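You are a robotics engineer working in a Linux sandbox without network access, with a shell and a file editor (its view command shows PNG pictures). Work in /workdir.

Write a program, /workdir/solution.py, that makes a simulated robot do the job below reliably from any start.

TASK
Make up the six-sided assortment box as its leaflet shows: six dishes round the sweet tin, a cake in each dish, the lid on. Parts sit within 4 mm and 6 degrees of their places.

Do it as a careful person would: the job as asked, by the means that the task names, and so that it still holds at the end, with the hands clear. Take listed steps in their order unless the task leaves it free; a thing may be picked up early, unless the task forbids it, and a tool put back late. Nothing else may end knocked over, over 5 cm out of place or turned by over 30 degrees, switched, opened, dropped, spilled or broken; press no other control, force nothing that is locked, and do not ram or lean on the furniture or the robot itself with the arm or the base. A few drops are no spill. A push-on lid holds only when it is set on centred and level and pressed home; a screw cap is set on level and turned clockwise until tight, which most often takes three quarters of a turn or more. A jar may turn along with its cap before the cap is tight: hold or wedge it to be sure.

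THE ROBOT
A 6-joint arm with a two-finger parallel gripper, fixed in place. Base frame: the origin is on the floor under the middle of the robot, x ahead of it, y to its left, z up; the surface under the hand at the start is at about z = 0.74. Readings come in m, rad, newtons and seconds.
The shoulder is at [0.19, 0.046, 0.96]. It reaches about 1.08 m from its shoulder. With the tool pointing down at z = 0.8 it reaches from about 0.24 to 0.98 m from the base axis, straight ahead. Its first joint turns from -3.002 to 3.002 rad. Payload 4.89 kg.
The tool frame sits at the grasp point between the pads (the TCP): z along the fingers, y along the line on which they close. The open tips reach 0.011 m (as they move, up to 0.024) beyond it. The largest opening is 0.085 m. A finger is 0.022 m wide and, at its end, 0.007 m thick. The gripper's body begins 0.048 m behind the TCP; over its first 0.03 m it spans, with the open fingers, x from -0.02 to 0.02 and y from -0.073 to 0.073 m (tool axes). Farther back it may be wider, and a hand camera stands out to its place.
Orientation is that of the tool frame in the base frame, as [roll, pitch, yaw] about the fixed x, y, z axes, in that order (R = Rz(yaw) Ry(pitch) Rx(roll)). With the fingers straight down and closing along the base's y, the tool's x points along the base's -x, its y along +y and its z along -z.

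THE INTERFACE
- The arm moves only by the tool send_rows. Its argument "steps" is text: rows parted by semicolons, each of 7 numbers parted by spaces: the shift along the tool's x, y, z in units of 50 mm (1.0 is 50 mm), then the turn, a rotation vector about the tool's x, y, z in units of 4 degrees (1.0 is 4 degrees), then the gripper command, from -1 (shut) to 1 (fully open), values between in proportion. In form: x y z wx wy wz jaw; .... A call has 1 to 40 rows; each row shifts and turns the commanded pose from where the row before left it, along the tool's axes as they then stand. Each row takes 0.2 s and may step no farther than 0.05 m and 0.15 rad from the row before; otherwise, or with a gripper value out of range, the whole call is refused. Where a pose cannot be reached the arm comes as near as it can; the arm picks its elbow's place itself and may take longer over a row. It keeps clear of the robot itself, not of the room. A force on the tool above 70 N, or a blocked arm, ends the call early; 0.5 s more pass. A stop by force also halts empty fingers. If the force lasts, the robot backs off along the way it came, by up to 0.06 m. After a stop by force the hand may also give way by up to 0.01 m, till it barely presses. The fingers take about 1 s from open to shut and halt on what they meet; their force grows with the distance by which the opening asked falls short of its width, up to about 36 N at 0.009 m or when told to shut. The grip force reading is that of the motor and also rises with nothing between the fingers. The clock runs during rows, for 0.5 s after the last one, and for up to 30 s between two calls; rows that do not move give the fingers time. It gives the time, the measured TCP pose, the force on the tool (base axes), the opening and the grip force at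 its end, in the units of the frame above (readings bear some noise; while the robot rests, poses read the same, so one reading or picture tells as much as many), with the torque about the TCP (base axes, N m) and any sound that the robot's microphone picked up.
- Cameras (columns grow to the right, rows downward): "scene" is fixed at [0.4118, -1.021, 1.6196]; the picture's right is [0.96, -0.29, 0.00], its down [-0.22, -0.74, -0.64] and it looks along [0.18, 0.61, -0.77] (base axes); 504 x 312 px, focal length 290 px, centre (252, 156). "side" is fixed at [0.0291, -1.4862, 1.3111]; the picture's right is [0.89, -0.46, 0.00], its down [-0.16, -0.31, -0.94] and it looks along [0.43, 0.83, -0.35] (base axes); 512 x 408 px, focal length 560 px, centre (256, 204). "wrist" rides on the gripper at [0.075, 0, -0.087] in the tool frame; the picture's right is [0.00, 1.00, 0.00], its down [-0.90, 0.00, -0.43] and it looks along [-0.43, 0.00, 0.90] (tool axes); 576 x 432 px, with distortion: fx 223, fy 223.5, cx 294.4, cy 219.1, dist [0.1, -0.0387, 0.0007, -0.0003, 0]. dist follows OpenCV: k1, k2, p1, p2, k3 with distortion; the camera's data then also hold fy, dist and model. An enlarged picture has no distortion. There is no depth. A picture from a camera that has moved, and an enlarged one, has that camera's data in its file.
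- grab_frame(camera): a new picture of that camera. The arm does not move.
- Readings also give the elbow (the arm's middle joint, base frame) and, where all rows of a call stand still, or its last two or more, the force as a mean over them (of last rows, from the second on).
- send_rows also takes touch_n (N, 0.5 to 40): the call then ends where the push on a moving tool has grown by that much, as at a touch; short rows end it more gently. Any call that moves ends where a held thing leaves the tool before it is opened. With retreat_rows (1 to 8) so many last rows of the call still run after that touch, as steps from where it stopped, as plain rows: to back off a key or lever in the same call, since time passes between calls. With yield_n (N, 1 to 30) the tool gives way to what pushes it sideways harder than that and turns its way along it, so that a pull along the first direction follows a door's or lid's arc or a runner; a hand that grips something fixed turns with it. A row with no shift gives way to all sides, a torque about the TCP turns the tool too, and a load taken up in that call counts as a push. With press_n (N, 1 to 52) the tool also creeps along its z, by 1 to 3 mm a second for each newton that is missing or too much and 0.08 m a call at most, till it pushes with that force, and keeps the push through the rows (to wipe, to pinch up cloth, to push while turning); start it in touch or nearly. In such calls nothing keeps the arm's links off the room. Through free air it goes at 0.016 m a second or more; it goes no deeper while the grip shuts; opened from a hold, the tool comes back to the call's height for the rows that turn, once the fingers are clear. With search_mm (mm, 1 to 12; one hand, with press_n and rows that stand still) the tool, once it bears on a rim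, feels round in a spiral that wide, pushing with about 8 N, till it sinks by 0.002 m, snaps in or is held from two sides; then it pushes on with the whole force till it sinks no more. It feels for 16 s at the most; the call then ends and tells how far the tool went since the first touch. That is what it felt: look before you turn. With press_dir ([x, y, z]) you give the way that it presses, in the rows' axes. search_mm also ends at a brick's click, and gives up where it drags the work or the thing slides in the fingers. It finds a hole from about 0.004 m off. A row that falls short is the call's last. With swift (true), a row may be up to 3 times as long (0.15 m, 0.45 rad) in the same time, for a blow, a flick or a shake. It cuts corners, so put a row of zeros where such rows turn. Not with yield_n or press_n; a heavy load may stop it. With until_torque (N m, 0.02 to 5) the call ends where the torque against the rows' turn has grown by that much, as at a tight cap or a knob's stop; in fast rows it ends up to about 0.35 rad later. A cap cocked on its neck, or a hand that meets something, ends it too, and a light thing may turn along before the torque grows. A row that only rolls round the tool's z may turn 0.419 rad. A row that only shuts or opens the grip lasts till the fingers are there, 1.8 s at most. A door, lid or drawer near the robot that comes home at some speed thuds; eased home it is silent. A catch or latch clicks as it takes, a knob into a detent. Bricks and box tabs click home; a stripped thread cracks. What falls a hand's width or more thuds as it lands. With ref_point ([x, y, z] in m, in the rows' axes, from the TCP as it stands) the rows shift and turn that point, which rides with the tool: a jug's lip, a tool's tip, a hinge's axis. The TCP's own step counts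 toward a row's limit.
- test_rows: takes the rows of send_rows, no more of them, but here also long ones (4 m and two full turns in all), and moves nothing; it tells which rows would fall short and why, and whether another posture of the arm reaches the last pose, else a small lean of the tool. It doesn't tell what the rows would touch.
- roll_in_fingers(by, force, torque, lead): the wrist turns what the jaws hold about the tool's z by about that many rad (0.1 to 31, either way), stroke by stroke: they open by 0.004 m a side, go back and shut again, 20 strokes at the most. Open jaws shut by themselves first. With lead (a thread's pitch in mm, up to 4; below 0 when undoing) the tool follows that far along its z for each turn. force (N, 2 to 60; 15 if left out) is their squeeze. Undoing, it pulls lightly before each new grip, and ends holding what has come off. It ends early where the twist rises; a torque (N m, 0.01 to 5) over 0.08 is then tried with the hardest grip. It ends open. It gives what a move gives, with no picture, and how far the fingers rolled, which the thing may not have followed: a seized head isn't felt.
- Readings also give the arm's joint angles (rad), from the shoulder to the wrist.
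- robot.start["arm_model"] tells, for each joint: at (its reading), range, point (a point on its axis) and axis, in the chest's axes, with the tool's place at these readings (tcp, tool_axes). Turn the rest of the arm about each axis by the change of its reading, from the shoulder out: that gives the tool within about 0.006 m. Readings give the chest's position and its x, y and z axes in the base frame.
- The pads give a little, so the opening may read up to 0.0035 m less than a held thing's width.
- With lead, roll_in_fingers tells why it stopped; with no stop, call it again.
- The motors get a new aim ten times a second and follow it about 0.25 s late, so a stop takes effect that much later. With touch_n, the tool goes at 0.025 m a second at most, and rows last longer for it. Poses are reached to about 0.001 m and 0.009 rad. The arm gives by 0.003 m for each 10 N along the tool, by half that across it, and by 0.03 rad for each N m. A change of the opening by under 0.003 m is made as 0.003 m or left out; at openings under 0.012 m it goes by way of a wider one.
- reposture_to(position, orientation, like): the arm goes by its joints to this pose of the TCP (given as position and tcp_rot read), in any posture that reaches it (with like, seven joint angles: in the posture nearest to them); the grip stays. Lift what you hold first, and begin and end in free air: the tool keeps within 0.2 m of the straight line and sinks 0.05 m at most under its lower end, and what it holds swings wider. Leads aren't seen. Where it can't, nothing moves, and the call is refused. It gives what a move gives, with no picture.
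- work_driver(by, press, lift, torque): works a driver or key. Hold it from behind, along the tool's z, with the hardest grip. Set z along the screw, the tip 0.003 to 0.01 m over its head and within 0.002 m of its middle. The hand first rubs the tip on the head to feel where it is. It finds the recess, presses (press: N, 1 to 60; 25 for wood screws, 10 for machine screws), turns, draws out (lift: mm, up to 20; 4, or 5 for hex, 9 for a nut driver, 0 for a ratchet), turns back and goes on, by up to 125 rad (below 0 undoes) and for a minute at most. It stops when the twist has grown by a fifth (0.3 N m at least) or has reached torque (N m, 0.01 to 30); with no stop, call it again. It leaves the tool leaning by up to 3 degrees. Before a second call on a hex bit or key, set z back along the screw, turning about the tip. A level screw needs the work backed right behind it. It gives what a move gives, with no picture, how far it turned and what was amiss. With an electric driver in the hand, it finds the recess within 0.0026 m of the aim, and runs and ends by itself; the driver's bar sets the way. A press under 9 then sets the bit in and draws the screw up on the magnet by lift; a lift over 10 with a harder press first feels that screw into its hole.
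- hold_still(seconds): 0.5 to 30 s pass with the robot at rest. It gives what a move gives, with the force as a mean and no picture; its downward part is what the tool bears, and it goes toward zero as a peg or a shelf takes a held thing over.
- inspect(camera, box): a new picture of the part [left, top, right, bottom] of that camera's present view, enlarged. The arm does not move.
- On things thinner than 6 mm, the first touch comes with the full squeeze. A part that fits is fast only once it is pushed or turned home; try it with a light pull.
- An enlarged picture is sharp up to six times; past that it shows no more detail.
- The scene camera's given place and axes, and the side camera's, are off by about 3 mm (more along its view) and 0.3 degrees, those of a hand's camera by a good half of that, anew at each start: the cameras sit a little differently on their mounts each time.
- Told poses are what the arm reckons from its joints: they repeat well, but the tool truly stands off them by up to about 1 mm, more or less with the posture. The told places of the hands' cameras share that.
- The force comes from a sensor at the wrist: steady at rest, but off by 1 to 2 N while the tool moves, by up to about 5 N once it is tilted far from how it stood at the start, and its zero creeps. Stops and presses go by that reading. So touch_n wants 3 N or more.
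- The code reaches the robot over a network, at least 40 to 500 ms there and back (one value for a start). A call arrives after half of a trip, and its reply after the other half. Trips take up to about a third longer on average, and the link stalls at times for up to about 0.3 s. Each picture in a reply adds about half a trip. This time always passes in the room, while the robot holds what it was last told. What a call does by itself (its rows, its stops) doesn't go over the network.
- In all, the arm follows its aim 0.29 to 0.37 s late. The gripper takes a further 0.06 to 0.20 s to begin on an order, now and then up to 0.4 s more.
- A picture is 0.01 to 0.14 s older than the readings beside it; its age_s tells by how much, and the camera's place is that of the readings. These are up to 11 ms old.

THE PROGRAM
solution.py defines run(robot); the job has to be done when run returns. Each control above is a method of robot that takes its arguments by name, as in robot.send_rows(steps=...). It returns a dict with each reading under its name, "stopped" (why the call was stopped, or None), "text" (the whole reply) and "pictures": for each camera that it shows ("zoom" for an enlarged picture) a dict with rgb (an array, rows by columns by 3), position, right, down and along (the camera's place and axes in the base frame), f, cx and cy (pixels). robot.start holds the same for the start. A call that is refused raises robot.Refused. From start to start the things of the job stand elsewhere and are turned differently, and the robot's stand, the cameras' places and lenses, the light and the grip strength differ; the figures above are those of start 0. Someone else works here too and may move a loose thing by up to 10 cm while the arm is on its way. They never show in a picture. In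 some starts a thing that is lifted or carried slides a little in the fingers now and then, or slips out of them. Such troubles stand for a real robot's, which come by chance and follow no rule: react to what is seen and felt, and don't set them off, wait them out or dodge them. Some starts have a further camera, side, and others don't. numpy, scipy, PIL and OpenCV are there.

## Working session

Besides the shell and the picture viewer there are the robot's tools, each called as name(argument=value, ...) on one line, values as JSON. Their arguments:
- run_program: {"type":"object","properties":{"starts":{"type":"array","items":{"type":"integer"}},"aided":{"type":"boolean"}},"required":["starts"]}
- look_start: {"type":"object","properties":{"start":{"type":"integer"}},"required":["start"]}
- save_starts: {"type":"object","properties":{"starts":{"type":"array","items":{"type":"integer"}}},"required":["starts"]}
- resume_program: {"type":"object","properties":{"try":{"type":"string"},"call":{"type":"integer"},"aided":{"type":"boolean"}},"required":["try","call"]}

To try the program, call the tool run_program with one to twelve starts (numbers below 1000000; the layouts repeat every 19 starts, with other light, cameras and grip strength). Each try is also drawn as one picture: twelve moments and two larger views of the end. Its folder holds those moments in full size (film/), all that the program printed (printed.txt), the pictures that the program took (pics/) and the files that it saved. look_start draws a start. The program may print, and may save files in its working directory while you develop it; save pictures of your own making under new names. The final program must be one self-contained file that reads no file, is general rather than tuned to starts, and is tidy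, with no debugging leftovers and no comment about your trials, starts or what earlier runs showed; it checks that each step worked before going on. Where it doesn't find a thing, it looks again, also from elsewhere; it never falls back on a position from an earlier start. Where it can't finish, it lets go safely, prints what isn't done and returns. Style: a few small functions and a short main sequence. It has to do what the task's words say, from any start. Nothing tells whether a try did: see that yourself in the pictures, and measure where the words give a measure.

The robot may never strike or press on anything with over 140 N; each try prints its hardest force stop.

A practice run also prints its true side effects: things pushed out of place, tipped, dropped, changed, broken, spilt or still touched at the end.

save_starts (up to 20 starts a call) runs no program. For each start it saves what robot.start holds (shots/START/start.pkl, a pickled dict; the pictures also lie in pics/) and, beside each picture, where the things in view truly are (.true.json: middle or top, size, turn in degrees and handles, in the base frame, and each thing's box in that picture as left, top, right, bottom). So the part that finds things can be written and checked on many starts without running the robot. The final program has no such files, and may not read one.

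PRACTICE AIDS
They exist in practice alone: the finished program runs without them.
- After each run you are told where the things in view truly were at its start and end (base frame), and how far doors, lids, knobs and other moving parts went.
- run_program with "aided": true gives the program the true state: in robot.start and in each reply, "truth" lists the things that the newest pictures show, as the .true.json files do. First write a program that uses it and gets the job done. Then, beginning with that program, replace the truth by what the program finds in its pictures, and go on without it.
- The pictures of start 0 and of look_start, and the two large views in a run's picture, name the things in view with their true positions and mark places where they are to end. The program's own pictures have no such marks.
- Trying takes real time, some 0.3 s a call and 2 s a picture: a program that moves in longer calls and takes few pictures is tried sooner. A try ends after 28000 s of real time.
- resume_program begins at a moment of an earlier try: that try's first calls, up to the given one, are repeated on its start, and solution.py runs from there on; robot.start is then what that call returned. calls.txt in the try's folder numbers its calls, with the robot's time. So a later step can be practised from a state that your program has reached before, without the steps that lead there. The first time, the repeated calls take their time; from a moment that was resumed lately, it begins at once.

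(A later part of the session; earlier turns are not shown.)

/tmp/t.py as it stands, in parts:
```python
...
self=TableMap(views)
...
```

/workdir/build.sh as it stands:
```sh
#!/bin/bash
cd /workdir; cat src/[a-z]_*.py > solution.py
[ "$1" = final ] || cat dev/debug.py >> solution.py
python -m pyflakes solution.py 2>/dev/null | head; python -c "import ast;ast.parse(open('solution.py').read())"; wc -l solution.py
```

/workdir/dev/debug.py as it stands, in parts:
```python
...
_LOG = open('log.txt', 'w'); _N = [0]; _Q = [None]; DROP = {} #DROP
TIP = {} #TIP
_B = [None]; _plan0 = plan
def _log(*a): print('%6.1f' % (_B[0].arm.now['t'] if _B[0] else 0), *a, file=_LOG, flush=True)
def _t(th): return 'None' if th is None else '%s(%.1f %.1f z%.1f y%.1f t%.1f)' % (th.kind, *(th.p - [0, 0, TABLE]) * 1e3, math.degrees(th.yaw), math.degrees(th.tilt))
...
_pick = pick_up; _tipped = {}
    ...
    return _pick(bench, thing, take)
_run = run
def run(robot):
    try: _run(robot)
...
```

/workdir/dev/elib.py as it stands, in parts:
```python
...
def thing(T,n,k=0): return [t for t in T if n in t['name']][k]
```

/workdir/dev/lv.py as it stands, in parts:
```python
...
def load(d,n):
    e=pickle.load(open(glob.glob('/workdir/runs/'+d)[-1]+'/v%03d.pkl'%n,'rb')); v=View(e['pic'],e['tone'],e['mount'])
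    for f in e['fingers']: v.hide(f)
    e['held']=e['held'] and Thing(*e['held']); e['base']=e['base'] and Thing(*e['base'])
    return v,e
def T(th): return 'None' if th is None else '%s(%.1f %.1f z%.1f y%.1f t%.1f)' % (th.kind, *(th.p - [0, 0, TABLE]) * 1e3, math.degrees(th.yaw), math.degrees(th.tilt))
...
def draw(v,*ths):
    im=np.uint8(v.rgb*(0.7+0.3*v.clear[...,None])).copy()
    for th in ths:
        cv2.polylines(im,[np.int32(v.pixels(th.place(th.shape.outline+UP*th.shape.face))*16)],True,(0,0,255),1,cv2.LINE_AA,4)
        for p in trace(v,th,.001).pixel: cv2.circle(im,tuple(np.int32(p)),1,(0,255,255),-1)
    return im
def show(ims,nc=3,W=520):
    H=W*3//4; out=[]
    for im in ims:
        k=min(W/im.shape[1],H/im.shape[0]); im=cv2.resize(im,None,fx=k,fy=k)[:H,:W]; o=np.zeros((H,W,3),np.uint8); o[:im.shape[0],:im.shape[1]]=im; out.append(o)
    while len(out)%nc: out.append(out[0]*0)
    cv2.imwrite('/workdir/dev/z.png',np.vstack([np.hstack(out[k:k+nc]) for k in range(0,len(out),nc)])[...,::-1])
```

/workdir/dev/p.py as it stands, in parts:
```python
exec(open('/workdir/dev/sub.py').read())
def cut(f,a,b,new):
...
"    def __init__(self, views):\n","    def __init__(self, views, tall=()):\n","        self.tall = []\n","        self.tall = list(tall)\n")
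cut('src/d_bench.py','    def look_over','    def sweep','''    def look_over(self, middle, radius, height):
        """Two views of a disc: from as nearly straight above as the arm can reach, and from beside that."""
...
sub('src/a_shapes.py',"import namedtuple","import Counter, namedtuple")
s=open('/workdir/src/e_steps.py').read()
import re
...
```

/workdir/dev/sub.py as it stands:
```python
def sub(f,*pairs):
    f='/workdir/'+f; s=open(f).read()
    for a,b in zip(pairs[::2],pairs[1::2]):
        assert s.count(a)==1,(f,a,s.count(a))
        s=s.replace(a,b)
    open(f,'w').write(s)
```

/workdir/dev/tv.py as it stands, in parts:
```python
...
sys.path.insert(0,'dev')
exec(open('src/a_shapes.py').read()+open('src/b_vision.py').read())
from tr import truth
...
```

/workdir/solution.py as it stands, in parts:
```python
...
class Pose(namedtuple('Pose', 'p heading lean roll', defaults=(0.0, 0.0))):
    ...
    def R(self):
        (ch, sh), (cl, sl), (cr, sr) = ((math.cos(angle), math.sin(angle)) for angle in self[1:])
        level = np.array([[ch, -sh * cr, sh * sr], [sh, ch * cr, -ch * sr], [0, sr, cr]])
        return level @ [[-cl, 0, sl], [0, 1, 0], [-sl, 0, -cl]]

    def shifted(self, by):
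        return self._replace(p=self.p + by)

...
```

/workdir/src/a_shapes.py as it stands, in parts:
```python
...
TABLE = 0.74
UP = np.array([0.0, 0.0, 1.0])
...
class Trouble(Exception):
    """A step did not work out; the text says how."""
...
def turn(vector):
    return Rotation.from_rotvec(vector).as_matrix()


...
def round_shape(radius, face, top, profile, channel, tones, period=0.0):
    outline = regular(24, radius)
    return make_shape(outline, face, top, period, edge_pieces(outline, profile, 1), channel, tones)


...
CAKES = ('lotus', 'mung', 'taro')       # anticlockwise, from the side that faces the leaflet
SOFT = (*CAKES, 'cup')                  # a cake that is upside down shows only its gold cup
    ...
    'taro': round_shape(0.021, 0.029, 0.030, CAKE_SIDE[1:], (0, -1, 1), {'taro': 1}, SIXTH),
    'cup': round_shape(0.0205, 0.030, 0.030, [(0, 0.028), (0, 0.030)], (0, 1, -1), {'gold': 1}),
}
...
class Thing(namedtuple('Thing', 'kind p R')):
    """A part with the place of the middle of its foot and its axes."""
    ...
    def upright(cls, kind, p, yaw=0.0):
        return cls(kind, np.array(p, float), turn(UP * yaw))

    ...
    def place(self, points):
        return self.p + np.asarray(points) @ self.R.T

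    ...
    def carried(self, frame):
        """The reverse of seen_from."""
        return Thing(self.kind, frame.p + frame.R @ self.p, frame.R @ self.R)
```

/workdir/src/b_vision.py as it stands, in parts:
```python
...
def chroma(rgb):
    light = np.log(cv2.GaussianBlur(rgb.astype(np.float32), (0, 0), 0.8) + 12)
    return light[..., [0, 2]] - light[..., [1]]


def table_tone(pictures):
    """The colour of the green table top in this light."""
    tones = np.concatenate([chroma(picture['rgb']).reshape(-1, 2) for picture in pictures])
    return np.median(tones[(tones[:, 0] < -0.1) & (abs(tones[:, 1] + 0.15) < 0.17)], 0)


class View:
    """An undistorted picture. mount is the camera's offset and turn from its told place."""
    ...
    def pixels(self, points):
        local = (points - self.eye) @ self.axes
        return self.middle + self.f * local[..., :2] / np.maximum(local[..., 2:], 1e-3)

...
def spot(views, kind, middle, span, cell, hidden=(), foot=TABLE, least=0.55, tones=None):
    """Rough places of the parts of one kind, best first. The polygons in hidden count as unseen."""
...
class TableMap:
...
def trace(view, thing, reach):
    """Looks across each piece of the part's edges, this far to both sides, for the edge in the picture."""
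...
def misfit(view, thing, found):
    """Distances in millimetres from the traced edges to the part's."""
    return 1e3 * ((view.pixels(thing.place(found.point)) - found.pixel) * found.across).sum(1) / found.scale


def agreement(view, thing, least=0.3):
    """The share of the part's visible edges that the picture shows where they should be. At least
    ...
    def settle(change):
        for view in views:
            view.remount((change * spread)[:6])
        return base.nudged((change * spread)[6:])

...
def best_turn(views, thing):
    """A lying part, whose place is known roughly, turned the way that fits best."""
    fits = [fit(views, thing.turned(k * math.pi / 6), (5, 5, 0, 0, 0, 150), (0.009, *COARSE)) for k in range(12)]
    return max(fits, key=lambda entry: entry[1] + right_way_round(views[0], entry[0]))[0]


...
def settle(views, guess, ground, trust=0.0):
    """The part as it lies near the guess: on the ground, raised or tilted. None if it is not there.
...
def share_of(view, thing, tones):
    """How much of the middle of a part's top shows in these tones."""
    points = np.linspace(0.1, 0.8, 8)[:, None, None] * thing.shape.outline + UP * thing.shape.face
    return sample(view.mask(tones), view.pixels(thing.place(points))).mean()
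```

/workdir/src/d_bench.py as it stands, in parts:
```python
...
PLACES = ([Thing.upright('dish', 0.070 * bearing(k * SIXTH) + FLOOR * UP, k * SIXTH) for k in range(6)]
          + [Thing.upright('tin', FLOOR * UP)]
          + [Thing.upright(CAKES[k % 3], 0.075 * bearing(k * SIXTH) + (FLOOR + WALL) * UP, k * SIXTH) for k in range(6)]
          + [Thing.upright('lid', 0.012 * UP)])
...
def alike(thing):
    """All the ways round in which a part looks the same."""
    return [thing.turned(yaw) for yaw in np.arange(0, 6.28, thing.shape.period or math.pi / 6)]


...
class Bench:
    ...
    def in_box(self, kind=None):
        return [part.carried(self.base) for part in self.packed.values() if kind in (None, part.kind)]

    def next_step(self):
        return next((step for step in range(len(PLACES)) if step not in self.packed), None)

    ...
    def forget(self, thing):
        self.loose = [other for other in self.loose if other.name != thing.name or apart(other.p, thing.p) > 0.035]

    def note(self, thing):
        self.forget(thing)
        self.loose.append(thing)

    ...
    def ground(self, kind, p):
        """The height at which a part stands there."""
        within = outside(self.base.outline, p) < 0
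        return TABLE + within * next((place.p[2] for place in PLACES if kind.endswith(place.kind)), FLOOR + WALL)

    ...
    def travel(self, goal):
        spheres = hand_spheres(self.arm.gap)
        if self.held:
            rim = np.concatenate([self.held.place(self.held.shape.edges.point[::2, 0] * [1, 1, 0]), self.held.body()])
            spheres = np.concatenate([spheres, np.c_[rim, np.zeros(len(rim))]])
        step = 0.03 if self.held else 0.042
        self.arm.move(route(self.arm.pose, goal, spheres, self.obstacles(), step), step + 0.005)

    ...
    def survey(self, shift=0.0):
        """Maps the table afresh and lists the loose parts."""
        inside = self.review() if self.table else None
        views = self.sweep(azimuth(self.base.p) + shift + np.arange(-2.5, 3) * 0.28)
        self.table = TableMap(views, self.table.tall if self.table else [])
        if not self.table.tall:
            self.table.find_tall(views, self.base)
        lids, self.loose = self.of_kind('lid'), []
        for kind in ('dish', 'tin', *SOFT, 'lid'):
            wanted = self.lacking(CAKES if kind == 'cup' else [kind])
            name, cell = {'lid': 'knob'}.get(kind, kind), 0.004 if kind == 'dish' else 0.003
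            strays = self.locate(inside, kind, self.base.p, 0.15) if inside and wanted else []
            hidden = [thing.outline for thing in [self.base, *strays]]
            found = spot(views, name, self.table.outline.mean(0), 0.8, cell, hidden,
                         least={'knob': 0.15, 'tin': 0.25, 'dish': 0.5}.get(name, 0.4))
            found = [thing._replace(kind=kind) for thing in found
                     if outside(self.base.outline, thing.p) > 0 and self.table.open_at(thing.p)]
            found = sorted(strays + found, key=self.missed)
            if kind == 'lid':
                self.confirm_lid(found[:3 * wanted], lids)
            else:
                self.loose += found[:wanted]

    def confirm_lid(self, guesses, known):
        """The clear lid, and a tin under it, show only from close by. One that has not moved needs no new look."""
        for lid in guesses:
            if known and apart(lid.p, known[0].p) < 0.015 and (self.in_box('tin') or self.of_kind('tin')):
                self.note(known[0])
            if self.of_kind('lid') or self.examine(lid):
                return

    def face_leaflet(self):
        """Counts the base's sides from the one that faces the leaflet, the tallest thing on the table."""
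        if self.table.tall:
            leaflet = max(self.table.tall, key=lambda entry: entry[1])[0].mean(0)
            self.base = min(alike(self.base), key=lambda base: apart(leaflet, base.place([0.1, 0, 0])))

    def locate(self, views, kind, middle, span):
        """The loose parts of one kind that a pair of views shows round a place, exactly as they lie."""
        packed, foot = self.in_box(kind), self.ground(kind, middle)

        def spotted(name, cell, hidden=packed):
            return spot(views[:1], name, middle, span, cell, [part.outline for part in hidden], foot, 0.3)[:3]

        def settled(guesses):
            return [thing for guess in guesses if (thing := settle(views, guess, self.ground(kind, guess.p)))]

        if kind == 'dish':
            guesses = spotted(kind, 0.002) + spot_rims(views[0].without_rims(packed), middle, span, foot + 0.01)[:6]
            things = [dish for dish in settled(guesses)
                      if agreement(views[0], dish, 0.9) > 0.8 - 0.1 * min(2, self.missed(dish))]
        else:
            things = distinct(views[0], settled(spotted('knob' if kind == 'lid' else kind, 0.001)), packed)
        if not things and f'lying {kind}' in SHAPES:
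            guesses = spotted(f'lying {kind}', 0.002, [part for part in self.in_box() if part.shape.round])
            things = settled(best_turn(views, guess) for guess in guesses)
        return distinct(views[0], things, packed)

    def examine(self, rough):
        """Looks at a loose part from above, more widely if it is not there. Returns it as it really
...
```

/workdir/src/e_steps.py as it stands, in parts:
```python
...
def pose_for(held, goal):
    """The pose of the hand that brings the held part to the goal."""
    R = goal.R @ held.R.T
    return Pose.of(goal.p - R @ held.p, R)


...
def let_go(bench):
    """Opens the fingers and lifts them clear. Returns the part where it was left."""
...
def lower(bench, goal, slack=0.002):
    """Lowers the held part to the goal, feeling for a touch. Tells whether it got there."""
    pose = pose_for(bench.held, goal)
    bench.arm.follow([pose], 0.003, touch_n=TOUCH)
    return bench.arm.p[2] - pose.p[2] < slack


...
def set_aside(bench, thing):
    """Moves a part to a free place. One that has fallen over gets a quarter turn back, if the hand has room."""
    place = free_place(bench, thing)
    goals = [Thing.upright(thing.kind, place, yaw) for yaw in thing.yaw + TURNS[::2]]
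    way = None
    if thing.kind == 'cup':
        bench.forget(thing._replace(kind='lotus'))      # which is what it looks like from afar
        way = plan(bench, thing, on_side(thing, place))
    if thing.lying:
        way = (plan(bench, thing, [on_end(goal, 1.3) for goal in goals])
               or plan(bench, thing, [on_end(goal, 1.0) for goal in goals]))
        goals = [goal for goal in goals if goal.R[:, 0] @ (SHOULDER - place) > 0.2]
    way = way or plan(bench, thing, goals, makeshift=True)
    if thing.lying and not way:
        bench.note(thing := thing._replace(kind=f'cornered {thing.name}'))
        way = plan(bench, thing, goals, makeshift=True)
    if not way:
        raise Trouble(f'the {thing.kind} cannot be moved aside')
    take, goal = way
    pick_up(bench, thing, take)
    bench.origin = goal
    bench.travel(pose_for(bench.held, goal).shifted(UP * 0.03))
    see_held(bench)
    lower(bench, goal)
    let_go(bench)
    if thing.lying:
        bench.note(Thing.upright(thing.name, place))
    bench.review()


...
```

View /workdir/dev/z.png

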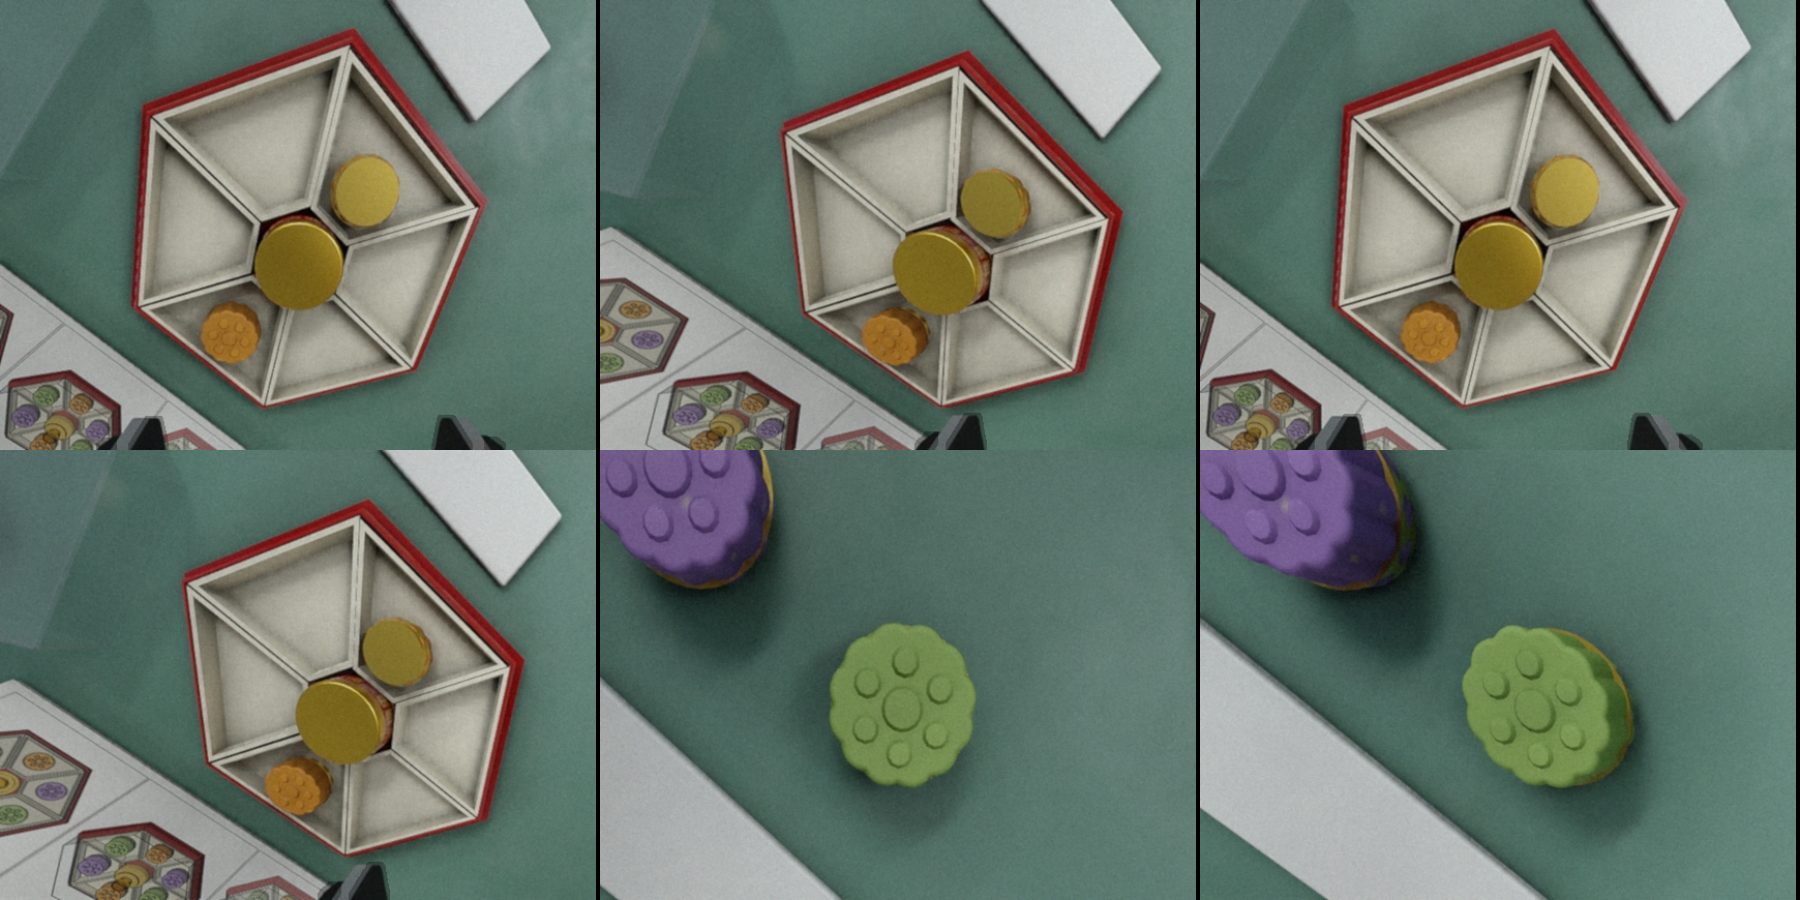

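```bash
cd /workdir && cat > dev/cup.py <<'E'
exec(open('/workdir/dev/lv.py').read())
import json
def pic(n):
    d=json.load(open(f'/workdir/runs/035_start43/pics/{n}_zoom.json')); d['rgb']=cv2.imread(f'/workdir/runs/035_start43/pics/{n}_zoom.png')[...,::-1].copy(); return d
ims=[]
tin=Thing.upright('tin',[0.76,0.098,0.745])
for pair in ((425,427),(446,448)):
    ps=[pic(n) for n in pair]; tone=table_tone([pic(446)])
    vs=[View(p,tone,np.zeros(6)) for p in ps]
    mid=vs[0].eye*[1,1,0]+UP*TABLE
    gs=spot(vs[:1],'cup',mid,0.15,0.001,[tin.outline],TABLE+0.008,0.3,tones={'gold':1,'veiled gold':1,'lotus':1})[:3]
    ths=[]
    for g in gs:
        th=settle(vs,g,TABLE+0.008); print(pair,T(g),T(th), th and [agreement(v,th) for v in vs], th and [np.median(misfit(v,th,trace(v,th,0.002))) for v in vs])
        for v in vs:
            x,y=np.int32(v.pixels(g.place(UP*0.03))); print('   ',100*v.chroma[y-5:y+5,x-5:x+5].mean((0,1)), {k:round(float(share_of(v,g,{k:1})),2) for k in ('gold','veiled gold','lotus')})
        if th: ths.append(th)
    ims+=[draw(v,*ths) for v in vs]
show(ims,2,700)
E
python dev/cup.py
```

```text
(425, 427) cup(693.7 91.6 z8.0 y0.0 t0.0) cup(691.1 86.9 z8.7 y2.3 t13.9) [np.float64(1.0), np.float64(0.625)] [np.float64(0.2562034661269329), np.float64(-0.18445218025007573)]
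    [ 38.3 -65.4] {'gold': 0.01, 'veiled gold': 0.0, 'lotus': 0.99}
    [ 37.6 -73.9] {'gold': 0.92, 'veiled gold': 0.0, 'lotus': 0.08}
(425, 427) cup(827.7 95.6 z8.0 y0.0 t0.0) None None None
    [ 59.2 -73.8] {'gold': 0.28, 'veiled gold': 0.0, 'lotus': 0.72}
    [ 60.7 -76.7] {'gold': 0.47, 'veiled gold': 0.0, 'lotus': 0.53}
(446, 448) cup(693.4 91.7 z8.0 y0.0 t0.0) cup(697.2 90.4 z8.6 y0.0 t11.9) [np.float64(0.9583333333333334), np.float64(0.75)] [np.float64(0.0), np.float64(-0.1706409995202548)]
    [ 37.7 -64.7] {'gold': 0.0, 'veiled gold': 0.0, 'lotus': 1.0}
    [ 37.3 -73.6] {'gold': 0.96, 'veiled gold': 0.0, 'lotus': 0.04}
(446, 448) cup(827.4 95.7 z8.0 y0.0 t0.0) None None None
    [ 59.  -74.1] {'gold': 0.27, 'veiled gold': 0.0, 'lotus': 0.73}
    [ 60.1 -76. ] {'gold': 0.44, 'veiled gold': 0.0, 'lotus': 0.56}
(446, 448) cup(745.4 77.7 z8.0 y0.0 t0.0) None None None
    [  43.6 -100.1] {'gold': 0.78, 'veiled gold': 0.02, 'lotus': 0.09}
    [ 42.1 -95.7] {'gold': 0.81, 'veiled gold': 0.03, 'lotus': 0.06}
```

```bash
cd /workdir && python - <<'E'
exec(open('dev/sub.py').read())
sub('src/a_shapes.py',
"""round_shape(0.0205, 0.030, 0.030, [(0, 0.028), (0, 0.030)], (0, 1, -1), {'gold': 1}),""",
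"""round_shape(0.021, 0.030, 0.030, [(0, 0.002), (0, 0.030)], (0, 1, -1), {'gold': 1, 'lotus': 1}),""")
sub('src/d_bench.py',
"""        packed, foot = self.in_box(kind), self.ground(kind, middle)
""","""        round_parts, foot = [part for part in self.in_box() if part.shape.round], self.ground(kind, middle)
        packed = round_parts if kind == 'cup' else self.in_box(kind)
""",
"""            guesses = spotted(f'lying {kind}', 0.002, [part for part in self.in_box() if part.shape.round])
            things = settled(best_turn(views, guess) for guess in guesses)
""","""            things = settled(best_turn(views, guess) for guess in spotted(f'lying {kind}', 0.002, round_parts))
""")
E
python dev/cup.py | grep -v '^   '
```

```text
(425, 427) cup(693.7 91.6 z8.0 y0.0 t0.0) cup(693.7 92.1 z8.0 y0.0 t0.0) [np.float64(0.75), np.float64(0.625)] [np.float64(0.4966293893838742), np.float64(0.811649509365038)]
(425, 427) cup(827.7 95.6 z8.0 y0.0 t0.0) None None None
(446, 448) cup(693.4 91.7 z8.0 y0.0 t0.0) cup(693.0 92.3 z8.0 y0.0 t0.0) [np.float64(0.875), np.float64(0.75)] [np.float64(0.332418538546648), np.float64(0.91293725992602)]
(446, 448) cup(827.4 95.7 z8.0 y0.0 t0.0) None None None
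```

```bash
cd /workdir && python - <<'E'
exec(open('dev/sub.py').read())
sub('src/a_shapes.py',"round_shape(0.021, 0.030, 0.030, [","round_shape(0.0205, 0.030, 0.030, [")
sub('src/d_bench.py',
"""                self.confirm_lid(found[:3 * wanted], lids)
""","""                self.confirm_lid(found[:3 * wanted], lids)
            elif kind == 'cup':
                self.confirm_cup(found[:4 * wanted])
""",
"""for kind in ('dish', 'tin', *SOFT, 'lid'):""","""for kind in ('dish', 'tin', *CAKES, 'lid', 'cup'):""",
"""    def face_leaflet(self):""",'''    def confirm_cup(self, guesses):
        """From afar, a cake that is upside down passes for a lotus cake."""
        if cup := next(filter(None, map(self.examine, guesses)), None):
            self.forget(cup._replace(kind='lotus'))

    def face_leaflet(self):''')
sub('src/e_steps.py',"""        bench.forget(thing._replace(kind='lotus'))      # which is what it looks like from afar
""","")
sub('dev/debug.py',"""_run = run
""","""_on_end = on_end; _flipped = {}; _aside = set_aside
def on_end(goal, rise):
    if TIP.get('flip') and _B[0].next_step() not in _flipped:
        half, radius, _ = goal.shape.outline[1]; R = goal.R @ turn([0, rise, 0])
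        return Thing(goal.kind, goal.p + UP * (half * math.sin(rise) + radius * math.cos(rise)) - R[:, 2] * radius, R)
    return _on_end(goal, rise)
def set_aside(bench, thing):
    step = bench.next_step(); _aside(bench, thing)
    if TIP.get('flip') and thing.lying and step not in _flipped and bench.origin.tilt > 0.5:
        _flipped[step] = 1; at = Thing.upright('cup', [*bench.origin.place(UP * 0.021)[:2], TABLE]); rng = np.random.default_rng(int(abs(thing.p[0]) * 1e7))
        _log('FLIP', thing.name, _t(at))
        if rng.random() < TIP['flip'] and (cup := bench.examine(at)):
            bench.forget(at._replace(kind=thing.name))
            slot = PLACES[rng.integers(step, 13)].carried(bench.base); p = slot.place([rng.uniform(-0.008, 0.008), rng.uniform(-0.03, 0.03), 0.005])
            way = _plan0(bench, cup, alike(Thing.upright('cup', p + UP * 0.012)))
            if way:
                _pick(bench, cup, way[0]); bench.travel(pose_for(bench.held, way[1]).shifted(UP * 0.03)); lower(bench, way[1]); bench.forget(let_go(bench))
                bench.note(Thing.upright(thing.name, p)); _log('FLIP in box', _t(way[1]))
        raise Trouble('flipped on purpose')
_run = run
""")
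E
./build.sh; sed -i "s/TIP = {} #TIP/TIP = {'cake':0.55,'flip':0.55} #TIP/" solution.py; rm -f runs/03[3-6]*/v*.pkl runs/03[3-6]*/d*.jpg
```

```text
1540 solution.py
```

run_program(starts=[43,23,29,36,40], aided=true)

```text
start 43: the program ran to its end; ended at 881 s after 435 calls; force stops 0; side effects: none; picture: runs/037_start43/film.png
truly, at the start (base frame, m): assortment box base middle [0.752, 0.093, 0.752], turned -88.0 degrees; wedge dish middle [0.472, 0.282, 0.749], turned -90.0 degrees; wedge dish middle [0.559, 0.481, 0.749], turned 30.0 degrees; wedge dish middle [0.691, 0.318, 0.749], turned 107.0 degrees; wedge dish middle [0.718, 0.502, 0.749], turned -77.0 degrees; wedge dish middle [0.827, 0.339, 0.749], turned 74.0 degrees; wedge dish middle [0.987, 0.433, 0.749], turned -136.0 degrees; lotus cake middle [0.504, 0.112, 0.755], turned 172.0 degrees; mung bean cake middle [0.582, -0.224, 0.761], turned -90.0 degrees; taro cake middle [0.496, -0.077, 0.755], turned -126.0 degrees; lotus cake middle [0.504, -0.17, 0.755], turned -111.0 degrees; mung bean cake middle [0.494, 0.001, 0.755], turned -49.0 degrees; taro cake middle [0.504, -0.258, 0.755], turned 114.0 degrees; round sweet tin middle [0.428, -0.216, 0.762], turned 95.0 degrees; assortment box lid middle [0.78, -0.185, 0.778], turned -60.0 degrees; cake board middle [0.582, -0.11, 0.743], turned -90.0 degrees
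truly, at the end (base frame, m): assortment box base middle [0.753, 0.094, 0.752], turned -89.0 degrees; wedge dish middle [0.717, 0.154, 0.754], turned 31.0 degrees; wedge dish middle [0.683, 0.092, 0.754], turned 91.0 degrees; wedge dish middle [0.823, 0.096, 0.754], turned -89.0 degrees; wedge dish middle [0.718, 0.034, 0.754], turned 151.0 degrees; wedge dish middle [0.786, 0.155, 0.754], turned -29.0 degrees; wedge dish middle [0.788, 0.033, 0.754], turned -149.0 degrees; lotus cake middle [0.828, 0.097, 0.764], turned 151.0 degrees; mung bean cake middle [0.717, 0.029, 0.764], turned -88.0 degrees; taro cake middle [0.715, 0.158, 0.764], turned -149.0 degrees; lotus cake middle [0.678, 0.092, 0.764], turned -89.0 degrees; mung bean cake middle [0.788, 0.159, 0.764], turned -89.0 degrees; taro cake middle [0.793, 0.03, 0.764], turned 90.0 degrees; round sweet tin middle [0.753, 0.095, 0.767], turned 95.0 degrees; assortment box lid middle [0.753, 0.094, 0.79], turned -89.0 degrees; cake board middle [0.582, -0.11, 0.743], turned -90.0 degrees
Part 9: tipped on purpose.
Part 13: the move was stopped: stopped in row 5: the held thing left the tool; the commanded pose is now the measured one.
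t 879 views 144 packed 14
err d0.8/0 d1.0/0 d0.1/0 d0.8/0 d1.6/0 d1.5/0 t1.0/0 l1.7/0 m1.5/0 t0.7/0 l0.7/0 m0.7/1 t1.4/1 l0.0/0

start 23: the program ran to its end; ended at 2384 s after 1165 calls; force stops 0; side effects: none; picture: runs/037_start23/film.png
truly, at the start (base frame, m): assortment box base middle [0.819, -0.053, 0.752], turned -88.0 degrees; wedge dish middle [0.61, 0.175, 0.749], turned -116.0 degrees; wedge dish middle [0.648, 0.328, 0.749], turned 89.0 degrees; wedge dish middle [0.784, 0.189, 0.749], turned -92.0 degrees; wedge dish middle [0.766, 0.346, 0.749], turned 111.0 degrees; wedge dish middle [0.901, 0.181, 0.749], turned 101.0 degrees; wedge dish middle [0.915, 0.336, 0.749], turned -3.0 degrees; lotus cake middle [0.588, -0.317, 0.758], turned 86.0 degrees; mung bean cake middle [0.592, -0.377, 0.759], turned -90.0 degrees; taro cake middle [0.607, -0.173, 0.761], turned -2.0 degrees; lotus cake middle [0.54, -0.203, 0.755], turned 115.0 degrees; mung bean cake middle [0.544, 0.034, 0.755], turned -130.0 degrees; taro cake middle [0.479, -0.37, 0.755], turned 155.0 degrees; round sweet tin middle [0.85, -0.383, 0.762], turned -81.0 degrees; assortment box lid middle [0.83, -0.335, 0.778], turned -60.0 degrees; cake board middle [0.632, -0.26, 0.743], turned -90.0 degrees
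truly, at the end (base frame, m): assortment box base middle [0.819, -0.052, 0.752], turned -88.0 degrees; wedge dish middle [0.852, 0.009, 0.754], turned -28.0 degrees; wedge dish middle [0.749, -0.055, 0.754], turned 92.0 degrees; wedge dish middle [0.889, -0.051, 0.754], turned -88.0 degrees; wedge dish middle [0.782, 0.007, 0.754], turned 32.0 degrees; wedge dish middle [0.785, -0.113, 0.754], turned 152.0 degrees; wedge dish middle [0.856, -0.111, 0.754], turned -148.0 degrees; lotus cake middle [0.743, -0.055, 0.764], turned 91.0 degrees; mung bean cake middle [0.785, -0.118, 0.764], turned -26.0 degrees; taro cake middle [0.779, 0.012, 0.764], turned -28.0 degrees; lotus cake middle [0.894, -0.05, 0.764], turned 93.0 degrees; mung bean cake middle [0.854, 0.014, 0.764], turned -148.0 degrees; taro cake middle [0.858, -0.115, 0.764], turned 154.0 degrees; round sweet tin middle [0.819, -0.051, 0.767], turned -79.0 degrees; assortment box lid middle [0.819, -0.052, 0.79], turned -88.0 degrees; cake board middle [0.633, -0.26, 0.743], turned -90.0 degrees
Part 4: the move was stopped: stopped in row 7: the held thing left the tool; the commanded pose is now the measured one.
Part 12: tipped on purpose.
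Part 12: the lying mung no longer lies where it was.
Part 12: the lying mung no longer lies where it was.
Part 12: flipped on purpose.
Part 12: no mung was found.
Part 12: the cup is not in the fingers.
Part 13: tipped on purpose.
Part 13: flipped on purpose.
Part 13: no taro was found.
Part 13: no taro was found.
t 2382 views 453 packed 14
err d1.4/0 d0.8/0 d0.4/0 d0.6/0 d1.4/0 d0.4/0 t1.0/0 l0.6/1 m0.3/0 t0.5/0 l1.1/1 m1.2/2 t1.0/2 l0.0/0

start 29: the program ran to its end; ended at 2883 s after 1399 calls; force stops 0; side effects: none; picture: runs/037_start29/film.png
truly, at the start (base frame, m): assortment box base middle [0.763, 0.049, 0.752], turned -89.0 degrees; wedge dish middle [0.518, 0.314, 0.749], turned -10.0 degrees; wedge dish middle [0.474, 0.44, 0.749], turned 177.0 degrees; wedge dish middle [0.678, 0.276, 0.749], turned 111.0 degrees; wedge dish middle [0.658, 0.445, 0.749], turned -28.0 degrees; wedge dish middle [0.838, 0.282, 0.749], turned -95.0 degrees; wedge dish middle [0.946, 0.442, 0.749], turned 142.0 degrees; lotus cake middle [0.573, 0.159, 0.755], turned 121.0 degrees; mung bean cake middle [0.469, -0.017, 0.755], turned -169.0 degrees; taro cake middle [0.497, 0.22, 0.755], turned -123.0 degrees; lotus cake middle [0.389, -0.231, 0.755], turned -159.0 degrees; mung bean cake middle [0.459, 0.058, 0.755], turned 48.0 degrees; taro cake middle [0.462, -0.096, 0.755], turned 140.0 degrees; round sweet tin middle [0.661, -0.388, 0.762], turned -104.0 degrees; assortment box lid middle [0.792, -0.269, 0.778], turned -65.0 degrees
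truly, at the end (base frame, m): assortment box base middle [0.763, 0.05, 0.752], turned -89.0 degrees; wedge dish middle [0.728, 0.111, 0.754], turned 31.0 degrees; wedge dish middle [0.693, 0.05, 0.754], turned 91.0 degrees; wedge dish middle [0.832, 0.052, 0.754], turned -89.0 degrees; wedge dish middle [0.729, -0.011, 0.754], turned 151.0 degrees; wedge dish middle [0.797, 0.111, 0.754], turned -29.0 degrees; wedge dish middle [0.798, -0.01, 0.754], turned -149.0 degrees; lotus cake middle [0.839, 0.051, 0.764], turned 91.0 degrees; mung bean cake middle [0.727, -0.015, 0.764], turned -146.0 degrees; taro cake middle [0.588, 0.231, 0.755], turned -49.0 degrees; lotus cake middle [0.689, 0.051, 0.764], turned -152.0 degrees; mung bean cake middle [0.798, 0.117, 0.764], turned 31.0 degrees; taro cake middle [0.725, 0.114, 0.764], turned 151.0 degrees; round sweet tin middle [0.763, 0.051, 0.767], turned -103.0 degrees; assortment box lid middle [0.792, -0.269, 0.778], turned -65.0 degrees
Part 4: the dish no longer lies where it was.
Part 9: tipped on purpose.
Part 10: tipped on purpose.
Part 10: flipped on purpose.
Part 12: tipped on purpose.
Part 13: no taro was found.
Part 13: no taro was found.
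Part 13: no taro was found.
Part 13: no taro was found.
Part 13: no taro was found.
Part 13: no taro was found.
Part 13: no taro was found.
Part 13: no taro was found.
Part 13: no taro was found.
Part 13: no taro was found.
Part 13: no taro was found.
Part 13: no taro was found.
Part 13: no taro was found.
Part 13: no taro was found.
Not done: the taro could not be put in its place. Still to pack: taro, lid
t 2882 views 593 packed 12
err d1.3/0 d0.2/0 d1.5/0 d1.2/0 d0.2/0 d1.1/0 t1.0/0 l1.1/0 m2.0/0 t0.7/0 l2.5/3 m0.7/3 t149.4/0 l320.3/24

start 36: the program ran to its end; ended at 2314 s after 1224 calls; force stops 0; side effects: none; picture: runs/037_start36/film.png
truly, at the start (base frame, m): assortment box base middle [0.757, -0.12, 0.752], turned -94.0 degrees; wedge dish middle [0.545, 0.137, 0.749], turned -10.0 degrees; wedge dish middle [0.465, 0.288, 0.749], turned 133.0 degrees; wedge dish middle [0.697, 0.147, 0.749], turned 104.0 degrees; wedge dish middle [0.687, 0.32, 0.749], turned -180.0 degrees; wedge dish middle [0.843, 0.132, 0.749], turned -93.0 degrees; wedge dish middle [0.881, 0.294, 0.749], turned -155.0 degrees; lotus cake middle [0.575, -0.088, 0.761], turned 95.0 degrees; mung bean cake middle [0.509, -0.175, 0.755], turned -8.0 degrees; taro cake middle [0.582, 0.041, 0.755], turned 44.0 degrees; lotus cake middle [0.462, -0.245, 0.755], turned 152.0 degrees; mung bean cake middle [0.449, -0.012, 0.755], turned 153.0 degrees; taro cake middle [0.49, -0.355, 0.755], turned 36.0 degrees; round sweet tin middle [0.493, -0.564, 0.762], turned 31.0 degrees; assortment box lid middle [0.78, -0.385, 0.778], turned -60.0 degrees; cake board middle [0.582, -0.31, 0.743], turned -90.0 degrees
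truly, at the end (base frame, m): assortment box base middle [0.757, -0.12, 0.752], turned -94.0 degrees; wedge dish middle [0.728, -0.057, 0.754], turned 26.0 degrees; wedge dish middle [0.717, -0.178, 0.754], turned 146.0 degrees; wedge dish middle [0.797, -0.063, 0.754], turned -34.0 degrees; wedge dish middle [0.688, -0.115, 0.754], turned 86.0 degrees; wedge dish middle [0.827, -0.126, 0.754], turned -94.0 degrees; wedge dish middle [0.788, -0.183, 0.754], turned -154.0 degrees; lotus cake middle [0.832, -0.125, 0.764], turned 85.0 degrees; mung bean cake middle [0.799, -0.058, 0.764], turned -34.0 degrees; taro cake middle [0.607, 0.107, 0.755], turned -111.0 degrees; lotus cake middle [0.68, -0.104, 0.764], turned 133.0 degrees; mung bean cake middle [0.449, -0.012, 0.755], turned 153.0 degrees; taro cake middle [0.724, -0.053, 0.764], turned 25.0 degrees; round sweet tin middle [0.759, -0.121, 0.767], turned 27.0 degrees; assortment box lid middle [0.78, -0.385, 0.778], turned -60.0 degrees; flat sweet carton middle [0.74, 0.47, 0.785], turned 0.0 degrees
Part 10: tipped on purpose.
Part 10: flipped on purpose.
Part 11: tipped on purpose.
Part 11: flipped on purpose.
Part 11: no lotus was found.
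Part 7: no lotus was found.
Part 11: no lotus was found.
Part 7: no lotus was found.
Part 11: no lotus was found.
Part 11: no lotus was found.
Part 11: no lotus was found.
Part 11: no lotus was found.
Part 11: no lotus was found.
Part 11: no lotus was found.
Part 11: no lotus was found.
Part 11: no lotus was found.
Part 11: no lotus was found.
Not done: the lotus could not be put in its place. Still to pack: lotus, mung, taro, lid
t 2314 views 513 packed 10
err d1.1/0 d1.3/0 d1.7/0 d0.8/0 d0.9/0 d0.3/0 t2.2/0 l0.3/1 m0.2/0 t0.4/1 l11.0/13 m149.9/0 t149.7/1 l266.0/26

start 40: the program ran to its end; ended at 2336 s after 1150 calls; force stops 0; side effects: none; picture: runs/037_start40/film.png
truly, at the start (base frame, m): assortment box base middle [0.766, -0.304, 0.752], turned -88.0 degrees; wedge dish middle [0.431, -0.099, 0.749], turned 153.0 degrees; wedge dish middle [0.464, 0.072, 0.749], turned 165.0 degrees; wedge dish middle [0.693, -0.071, 0.749], turned 100.0 degrees; wedge dish middle [0.656, 0.1, 0.749], turned -56.0 degrees; wedge dish middle [0.83, -0.015, 0.749], turned 24.0 degrees; wedge dish middle [0.991, 0.067, 0.749], turned 159.0 degrees; lotus cake middle [0.573, -0.2, 0.755], turned 140.0 degrees; mung bean cake middle [0.395, -0.523, 0.755], turned -20.0 degrees; taro cake middle [0.601, -0.302, 0.761], turned 2.0 degrees; lotus cake middle [0.429, -0.435, 0.755], turned 60.0 degrees; mung bean cake middle [0.478, -0.248, 0.755], turned 115.0 degrees; taro cake middle [0.471, -0.733, 0.755], turned -140.0 degrees; round sweet tin middle [0.739, -0.636, 0.762], turned -68.0 degrees; assortment box lid middle [0.78, -0.585, 0.778], turned -60.0 degrees
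truly, at the end (base frame, m): assortment box base middle [0.764, -0.302, 0.752], turned -88.0 degrees; wedge dish middle [0.728, -0.242, 0.754], turned 32.0 degrees; wedge dish middle [0.694, -0.303, 0.754], turned 92.0 degrees; wedge dish middle [0.834, -0.298, 0.754], turned -88.0 degrees; wedge dish middle [0.801, -0.361, 0.754], turned -148.0 degrees; wedge dish middle [0.797, -0.24, 0.754], turned -28.0 degrees; wedge dish middle [0.73, -0.362, 0.754], turned 152.0 degrees; lotus cake middle [0.838, -0.299, 0.764], turned 92.0 degrees; mung bean cake middle [0.728, -0.368, 0.764], turned -29.0 degrees; taro cake middle [0.725, -0.237, 0.764], turned -28.0 degrees; lotus cake middle [0.688, -0.303, 0.764], turned 32.0 degrees; mung bean cake middle [0.8, -0.236, 0.764], turned 92.0 degrees; taro cake middle [0.429, -0.749, 0.755], turned -4.0 degrees; round sweet tin middle [0.764, -0.301, 0.767], turned -65.0 degrees; assortment box lid middle [0.655, -0.02, 0.778], turned -60.0 degrees; flat sweet carton middle [0.74, 0.27, 0.785], turned 0.0 degrees
Part 4: the dish no longer lies where it was.
Part 6: the move was stopped: stopped in row 5: the held thing left the tool; the commanded pose is now the measured one.
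Part 8: the move was stopped: stopped in row 14: the held thing left the tool; the commanded pose is now the measured one.
Part 12: the mung is not in the fingers.
Part 13: tipped on purpose.
Part 13: the move was stopped: stopped in row 5: the held thing left the tool; the commanded pose is now the measured one.
Part 13: no taro was found.
Part 13: no taro was found.
Part 13: no taro was found.
Part 13: no taro was found.
Part 13: no taro was found.
Part 13: no taro was found.
Part 13: no taro was found.
Part 13: no taro was found.
Part 13: no taro was found.
Part 13: no taro was found.
Part 13: no taro was found.
Part 13: no taro was found.
Not done: the taro could not be put in its place. Still to pack: taro, lid
t 2336 views 478 packed 12
err d1.6/0 d0.2/0 d1.3/0 d1.4/0 d2.1/0 d0.4/0 t1.0/0 l1.0/0 m0.8/0 t1.6/0 l1.9/0 m0.8/1 t150.8/0 l302.3/28
```

```bash
cd /workdir && for r in 29 36 40; do echo == $r; grep -E "settle#.* cup\(|examine cup|FLIP" runs/037_start$r/log.txt | sed 's/  */ /g' | cut -c1-170 | tail -14; grep "  loose" runs/037_start$r/log.txt | tail -2 | cut -c1-300; done
```

```text
== 29
2595.2 settle#522 settled cup(587.2 229.9 z0.0 y0.0 t0.0) -> None 1.00 0.58 0.58 0.79 0.79 0.83 0.81 0.79 0.81 0.71 0.75 0.77 0.88 0.75 0.77
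2602.0 settle#524 settled cup(589.2 226.9 z0.0 y0.0 t0.0) -> None 0.71 0.48 0.48 0.65 0.62 0.65 0.62 0.21 0.65 0.65 0.65 0.62 0.67 0.46 0.65
2631.4 settle#526 settled cup(700.9 47.6 z8.0 y0.0 t0.0) -> None 0.58 0.12 0.67 0.67 0.67 0.67 0.58 0.25 0.69 0.48 0.73 0.73 0.69 0.67 0.71
2675.5 settle#536 settled cup(700.3 44.5 z8.0 y0.0 t0.0) -> None 0.25 0.12 0.65 0.81 0.79 0.77 0.38 0.25 0.81 0.83 0.83 0.77 0.79 0.83 0.75
2708.8 settle#544 settled cup(700.3 45.6 z8.0 y0.0 t0.0) -> None 0.29 0.12 0.67 0.83 0.81 0.83 0.40 0.31 0.83 0.83 0.81 0.79 0.79 0.75 0.81
2708.8 > examine cup(588.8 230.9 z0.0 y0.0 t0.0)
2720.4 settle#552 settled cup(586.8 229.9 z0.0 y0.0 t0.0) -> None 1.00 0.56 0.56 0.81 0.75 0.79 0.79 0.79 0.79 0.71 0.73 0.77 0.60 0.77 0.71
2727.0 settle#554 settled cup(589.8 226.9 z0.0 y0.0 t0.0) -> None 0.67 0.52 0.52 0.65 0.65 0.62 0.35 0.17 0.62 0.65 0.62 0.67 0.60 0.62 0.62
2755.1 settle#556 settled cup(702.9 45.5 z8.0 y0.0 t0.0) -> None 0.12 0.10 0.33 0.77 0.73 0.77 0.38 0.17 0.75 0.52 0.75 0.71 0.73 0.69 0.77 0.73
2797.2 settle#566 settled cup(703.3 45.7 z8.0 y0.0 t0.0) -> None 0.25 0.08 0.71 0.81 0.81 0.62 0.42 0.23 0.81 0.83 0.69 0.81 0.79 0.79 0.85
2830.0 settle#574 settled cup(701.3 44.5 z8.0 y0.0 t0.0) -> None 0.25 0.08 0.67 0.73 0.73 0.44 0.35 0.25 0.75 0.73 0.75 0.77 0.73 0.71 0.73
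2830.0 > examine cup(589.4 231.2 z0.0 y0.0 t0.0)
2841.6 settle#582 settled cup(586.4 230.2 z0.0 y0.0 t0.0) -> None 1.00 0.56 0.58 0.83 0.81 0.85 0.79 0.81 0.77 0.71 0.75 0.79 0.73 0.83 0.79
2875.8 settle#586 settled cup(703.0 45.4 z8.0 y0.0 t0.0) -> None 0.17 0.08 0.10 0.67 0.73 0.23 0.17 0.21 0.71 0.50 0.73 0.73 0.73 0.71 0.73
2848.1   loose lid(791.7 -269.0 z0.0 y24.3 t0.0) tall [([0.77, -0.57], 0.835), ([0.76, 0.67], 0.835), ([1.05, 0.13], 1.01)]
2875.8   loose lid(791.7 -269.0 z0.0 y24.3 t0.0) tall [([0.77, -0.57], 0.835), ([0.76, 0.67], 0.835), ([1.05, 0.13], 1.01)]
== 36
 760.0 < examine cup(447.9 -336.7 z0.0 y0.0 t0.0) cpu 0.6
 780.3 FLIP in box cup(679.6 -102.9 z25.0 y0.0 t0.0)
 853.2 settle#182 settled cup(682.3 -106.5 z8.0 y0.0 t0.0) -> cup(680.3 -104.3 z8.0 y0.0 t0.0) 0.96 0.73 0.71 0.88 0.90 0.88 0.50 0.48 0.81
 853.2 > examine cup(680.3 -104.3 z8.0 y0.0 t0.0)
 867.1 settle#190 settled cup(680.3 -104.3 z8.0 y0.0 t0.0) -> cup(680.2 -104.3 z8.0 y0.0 t0.0) 0.96 0.90 0.90
 867.1 < examine cup(680.2 -104.3 z8.0 y0.0 t0.0) cpu 0.3
 888.8 settle#192 settled cup(766.9 -114.6 z8.0 y0.0 t0.0) -> None 0.29 0.23 0.23 0.38 0.38 0.35 0.29 0.27
 888.8 settle#192 settled cup(758.9 -131.6 z8.0 y0.0 t0.0) -> None 0.38 0.19 0.19 0.27 0.35 0.38 0.42 0.31 0.48 0.44 0.42 0.29 0.40 0.44 0.44
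1092.2 settle#244 settled cup(763.0 -111.5 z8.0 y0.0 t0.0) -> None 0.25 0.21 0.31 0.35 0.35 0.33 0.35 0.27 0.33
1092.2 settle#244 settled cup(760.0 -130.5 z8.0 y0.0 t0.0) -> None 0.25 0.17 0.19 0.42 0.27 0.42 0.38 0.40 0.46 0.42 0.31 0.25 0.35 0.52 0.48
1092.2 settle#244 settled cup(778.0 -123.5 z8.0 y0.0 t0.0) -> None 0.29 0.08 0.23 0.40 0.40 0.40 0.29 0.40
1136.9 settle#254 settled cup(763.2 -111.4 z8.0 y0.0 t0.0) -> None 0.21 0.19 0.19 0.23 0.29 0.29 0.29 0.25
1136.9 settle#254 settled cup(759.2 -130.4 z8.0 y0.0 t0.0) -> None 0.33 0.17 0.21 0.27 0.27 0.38 0.38 0.35 0.33
1136.9 settle#254 settled cup(777.2 -124.4 z8.0 y0.0 t0.0) -> None 0.08 0.08 0.06 0.25 0.25 0.29 0.15 0.02
2267.6   loose mung(449.6 -9.9 z0.0 y0.0 t0.0) lid(780.1 -385.1 z0.0 y29.4 t0.0) tall [([0.68, -0.99], 0.835), ([0.79, -0.73], 0.835), ([0.77, 0.52], 0.835), ([1.06, -0.11], 1.01)]
2302.6   loose mung(450.7 -9.7 z0.0 y0.0 t0.0) lid(780.1 -385.1 z0.0 y29.4 t0.0) tall [([0.68, -0.99], 0.835), ([0.79, -0.73], 0.835), ([0.77, 0.52], 0.835), ([1.06, -0.11], 1.01)]
== 40
 954.7 settle#169 settled cup(827.8 -300.8 z8.0 y0.0 t0.0) -> None 0.67 0.10 0.81 0.98 0.98 0.98 0.67 0.52 0.98 0.96 0.44 0.98 0.98 0.98 0.98
 987.3 settle#177 settled cup(829.0 -300.8 z8.0 y0.0 t0.0) -> None 0.75 0.10 0.79 0.94 0.94 0.96 0.67 0.52 0.94 0.94 0.21 0.94 0.96 0.96 0.96
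1021.0 settle#185 settled cup(696.7 -305.3 z8.0 y0.0 t0.0) -> None 0.75 0.15 0.81 0.85 0.85 0.88 0.90 0.25 0.88 0.69 0.90 0.90 0.85 0.88 0.88
2206.6 settle#445 settled cup(700.7 -306.4 z8.0 y0.0 t0.0) -> None 0.17 0.15 0.10 0.19 0.15 0.19 0.15 0.12 0.21
2290.4   loose lid(655.3 -20.1 z0.9 y29.6 t0.1) tall [([0.81, -0.89], 0.835), ([0.76, 0.32], 0.835), ([1.06, -0.32], 1.01)]
2327.7   loose lid(655.3 -20.1 z0.9 y29.6 t0.1) tall [([0.81, -0.89], 0.835), ([0.76, 0.32], 0.835), ([1.06, -0.32], 1.01)]
```

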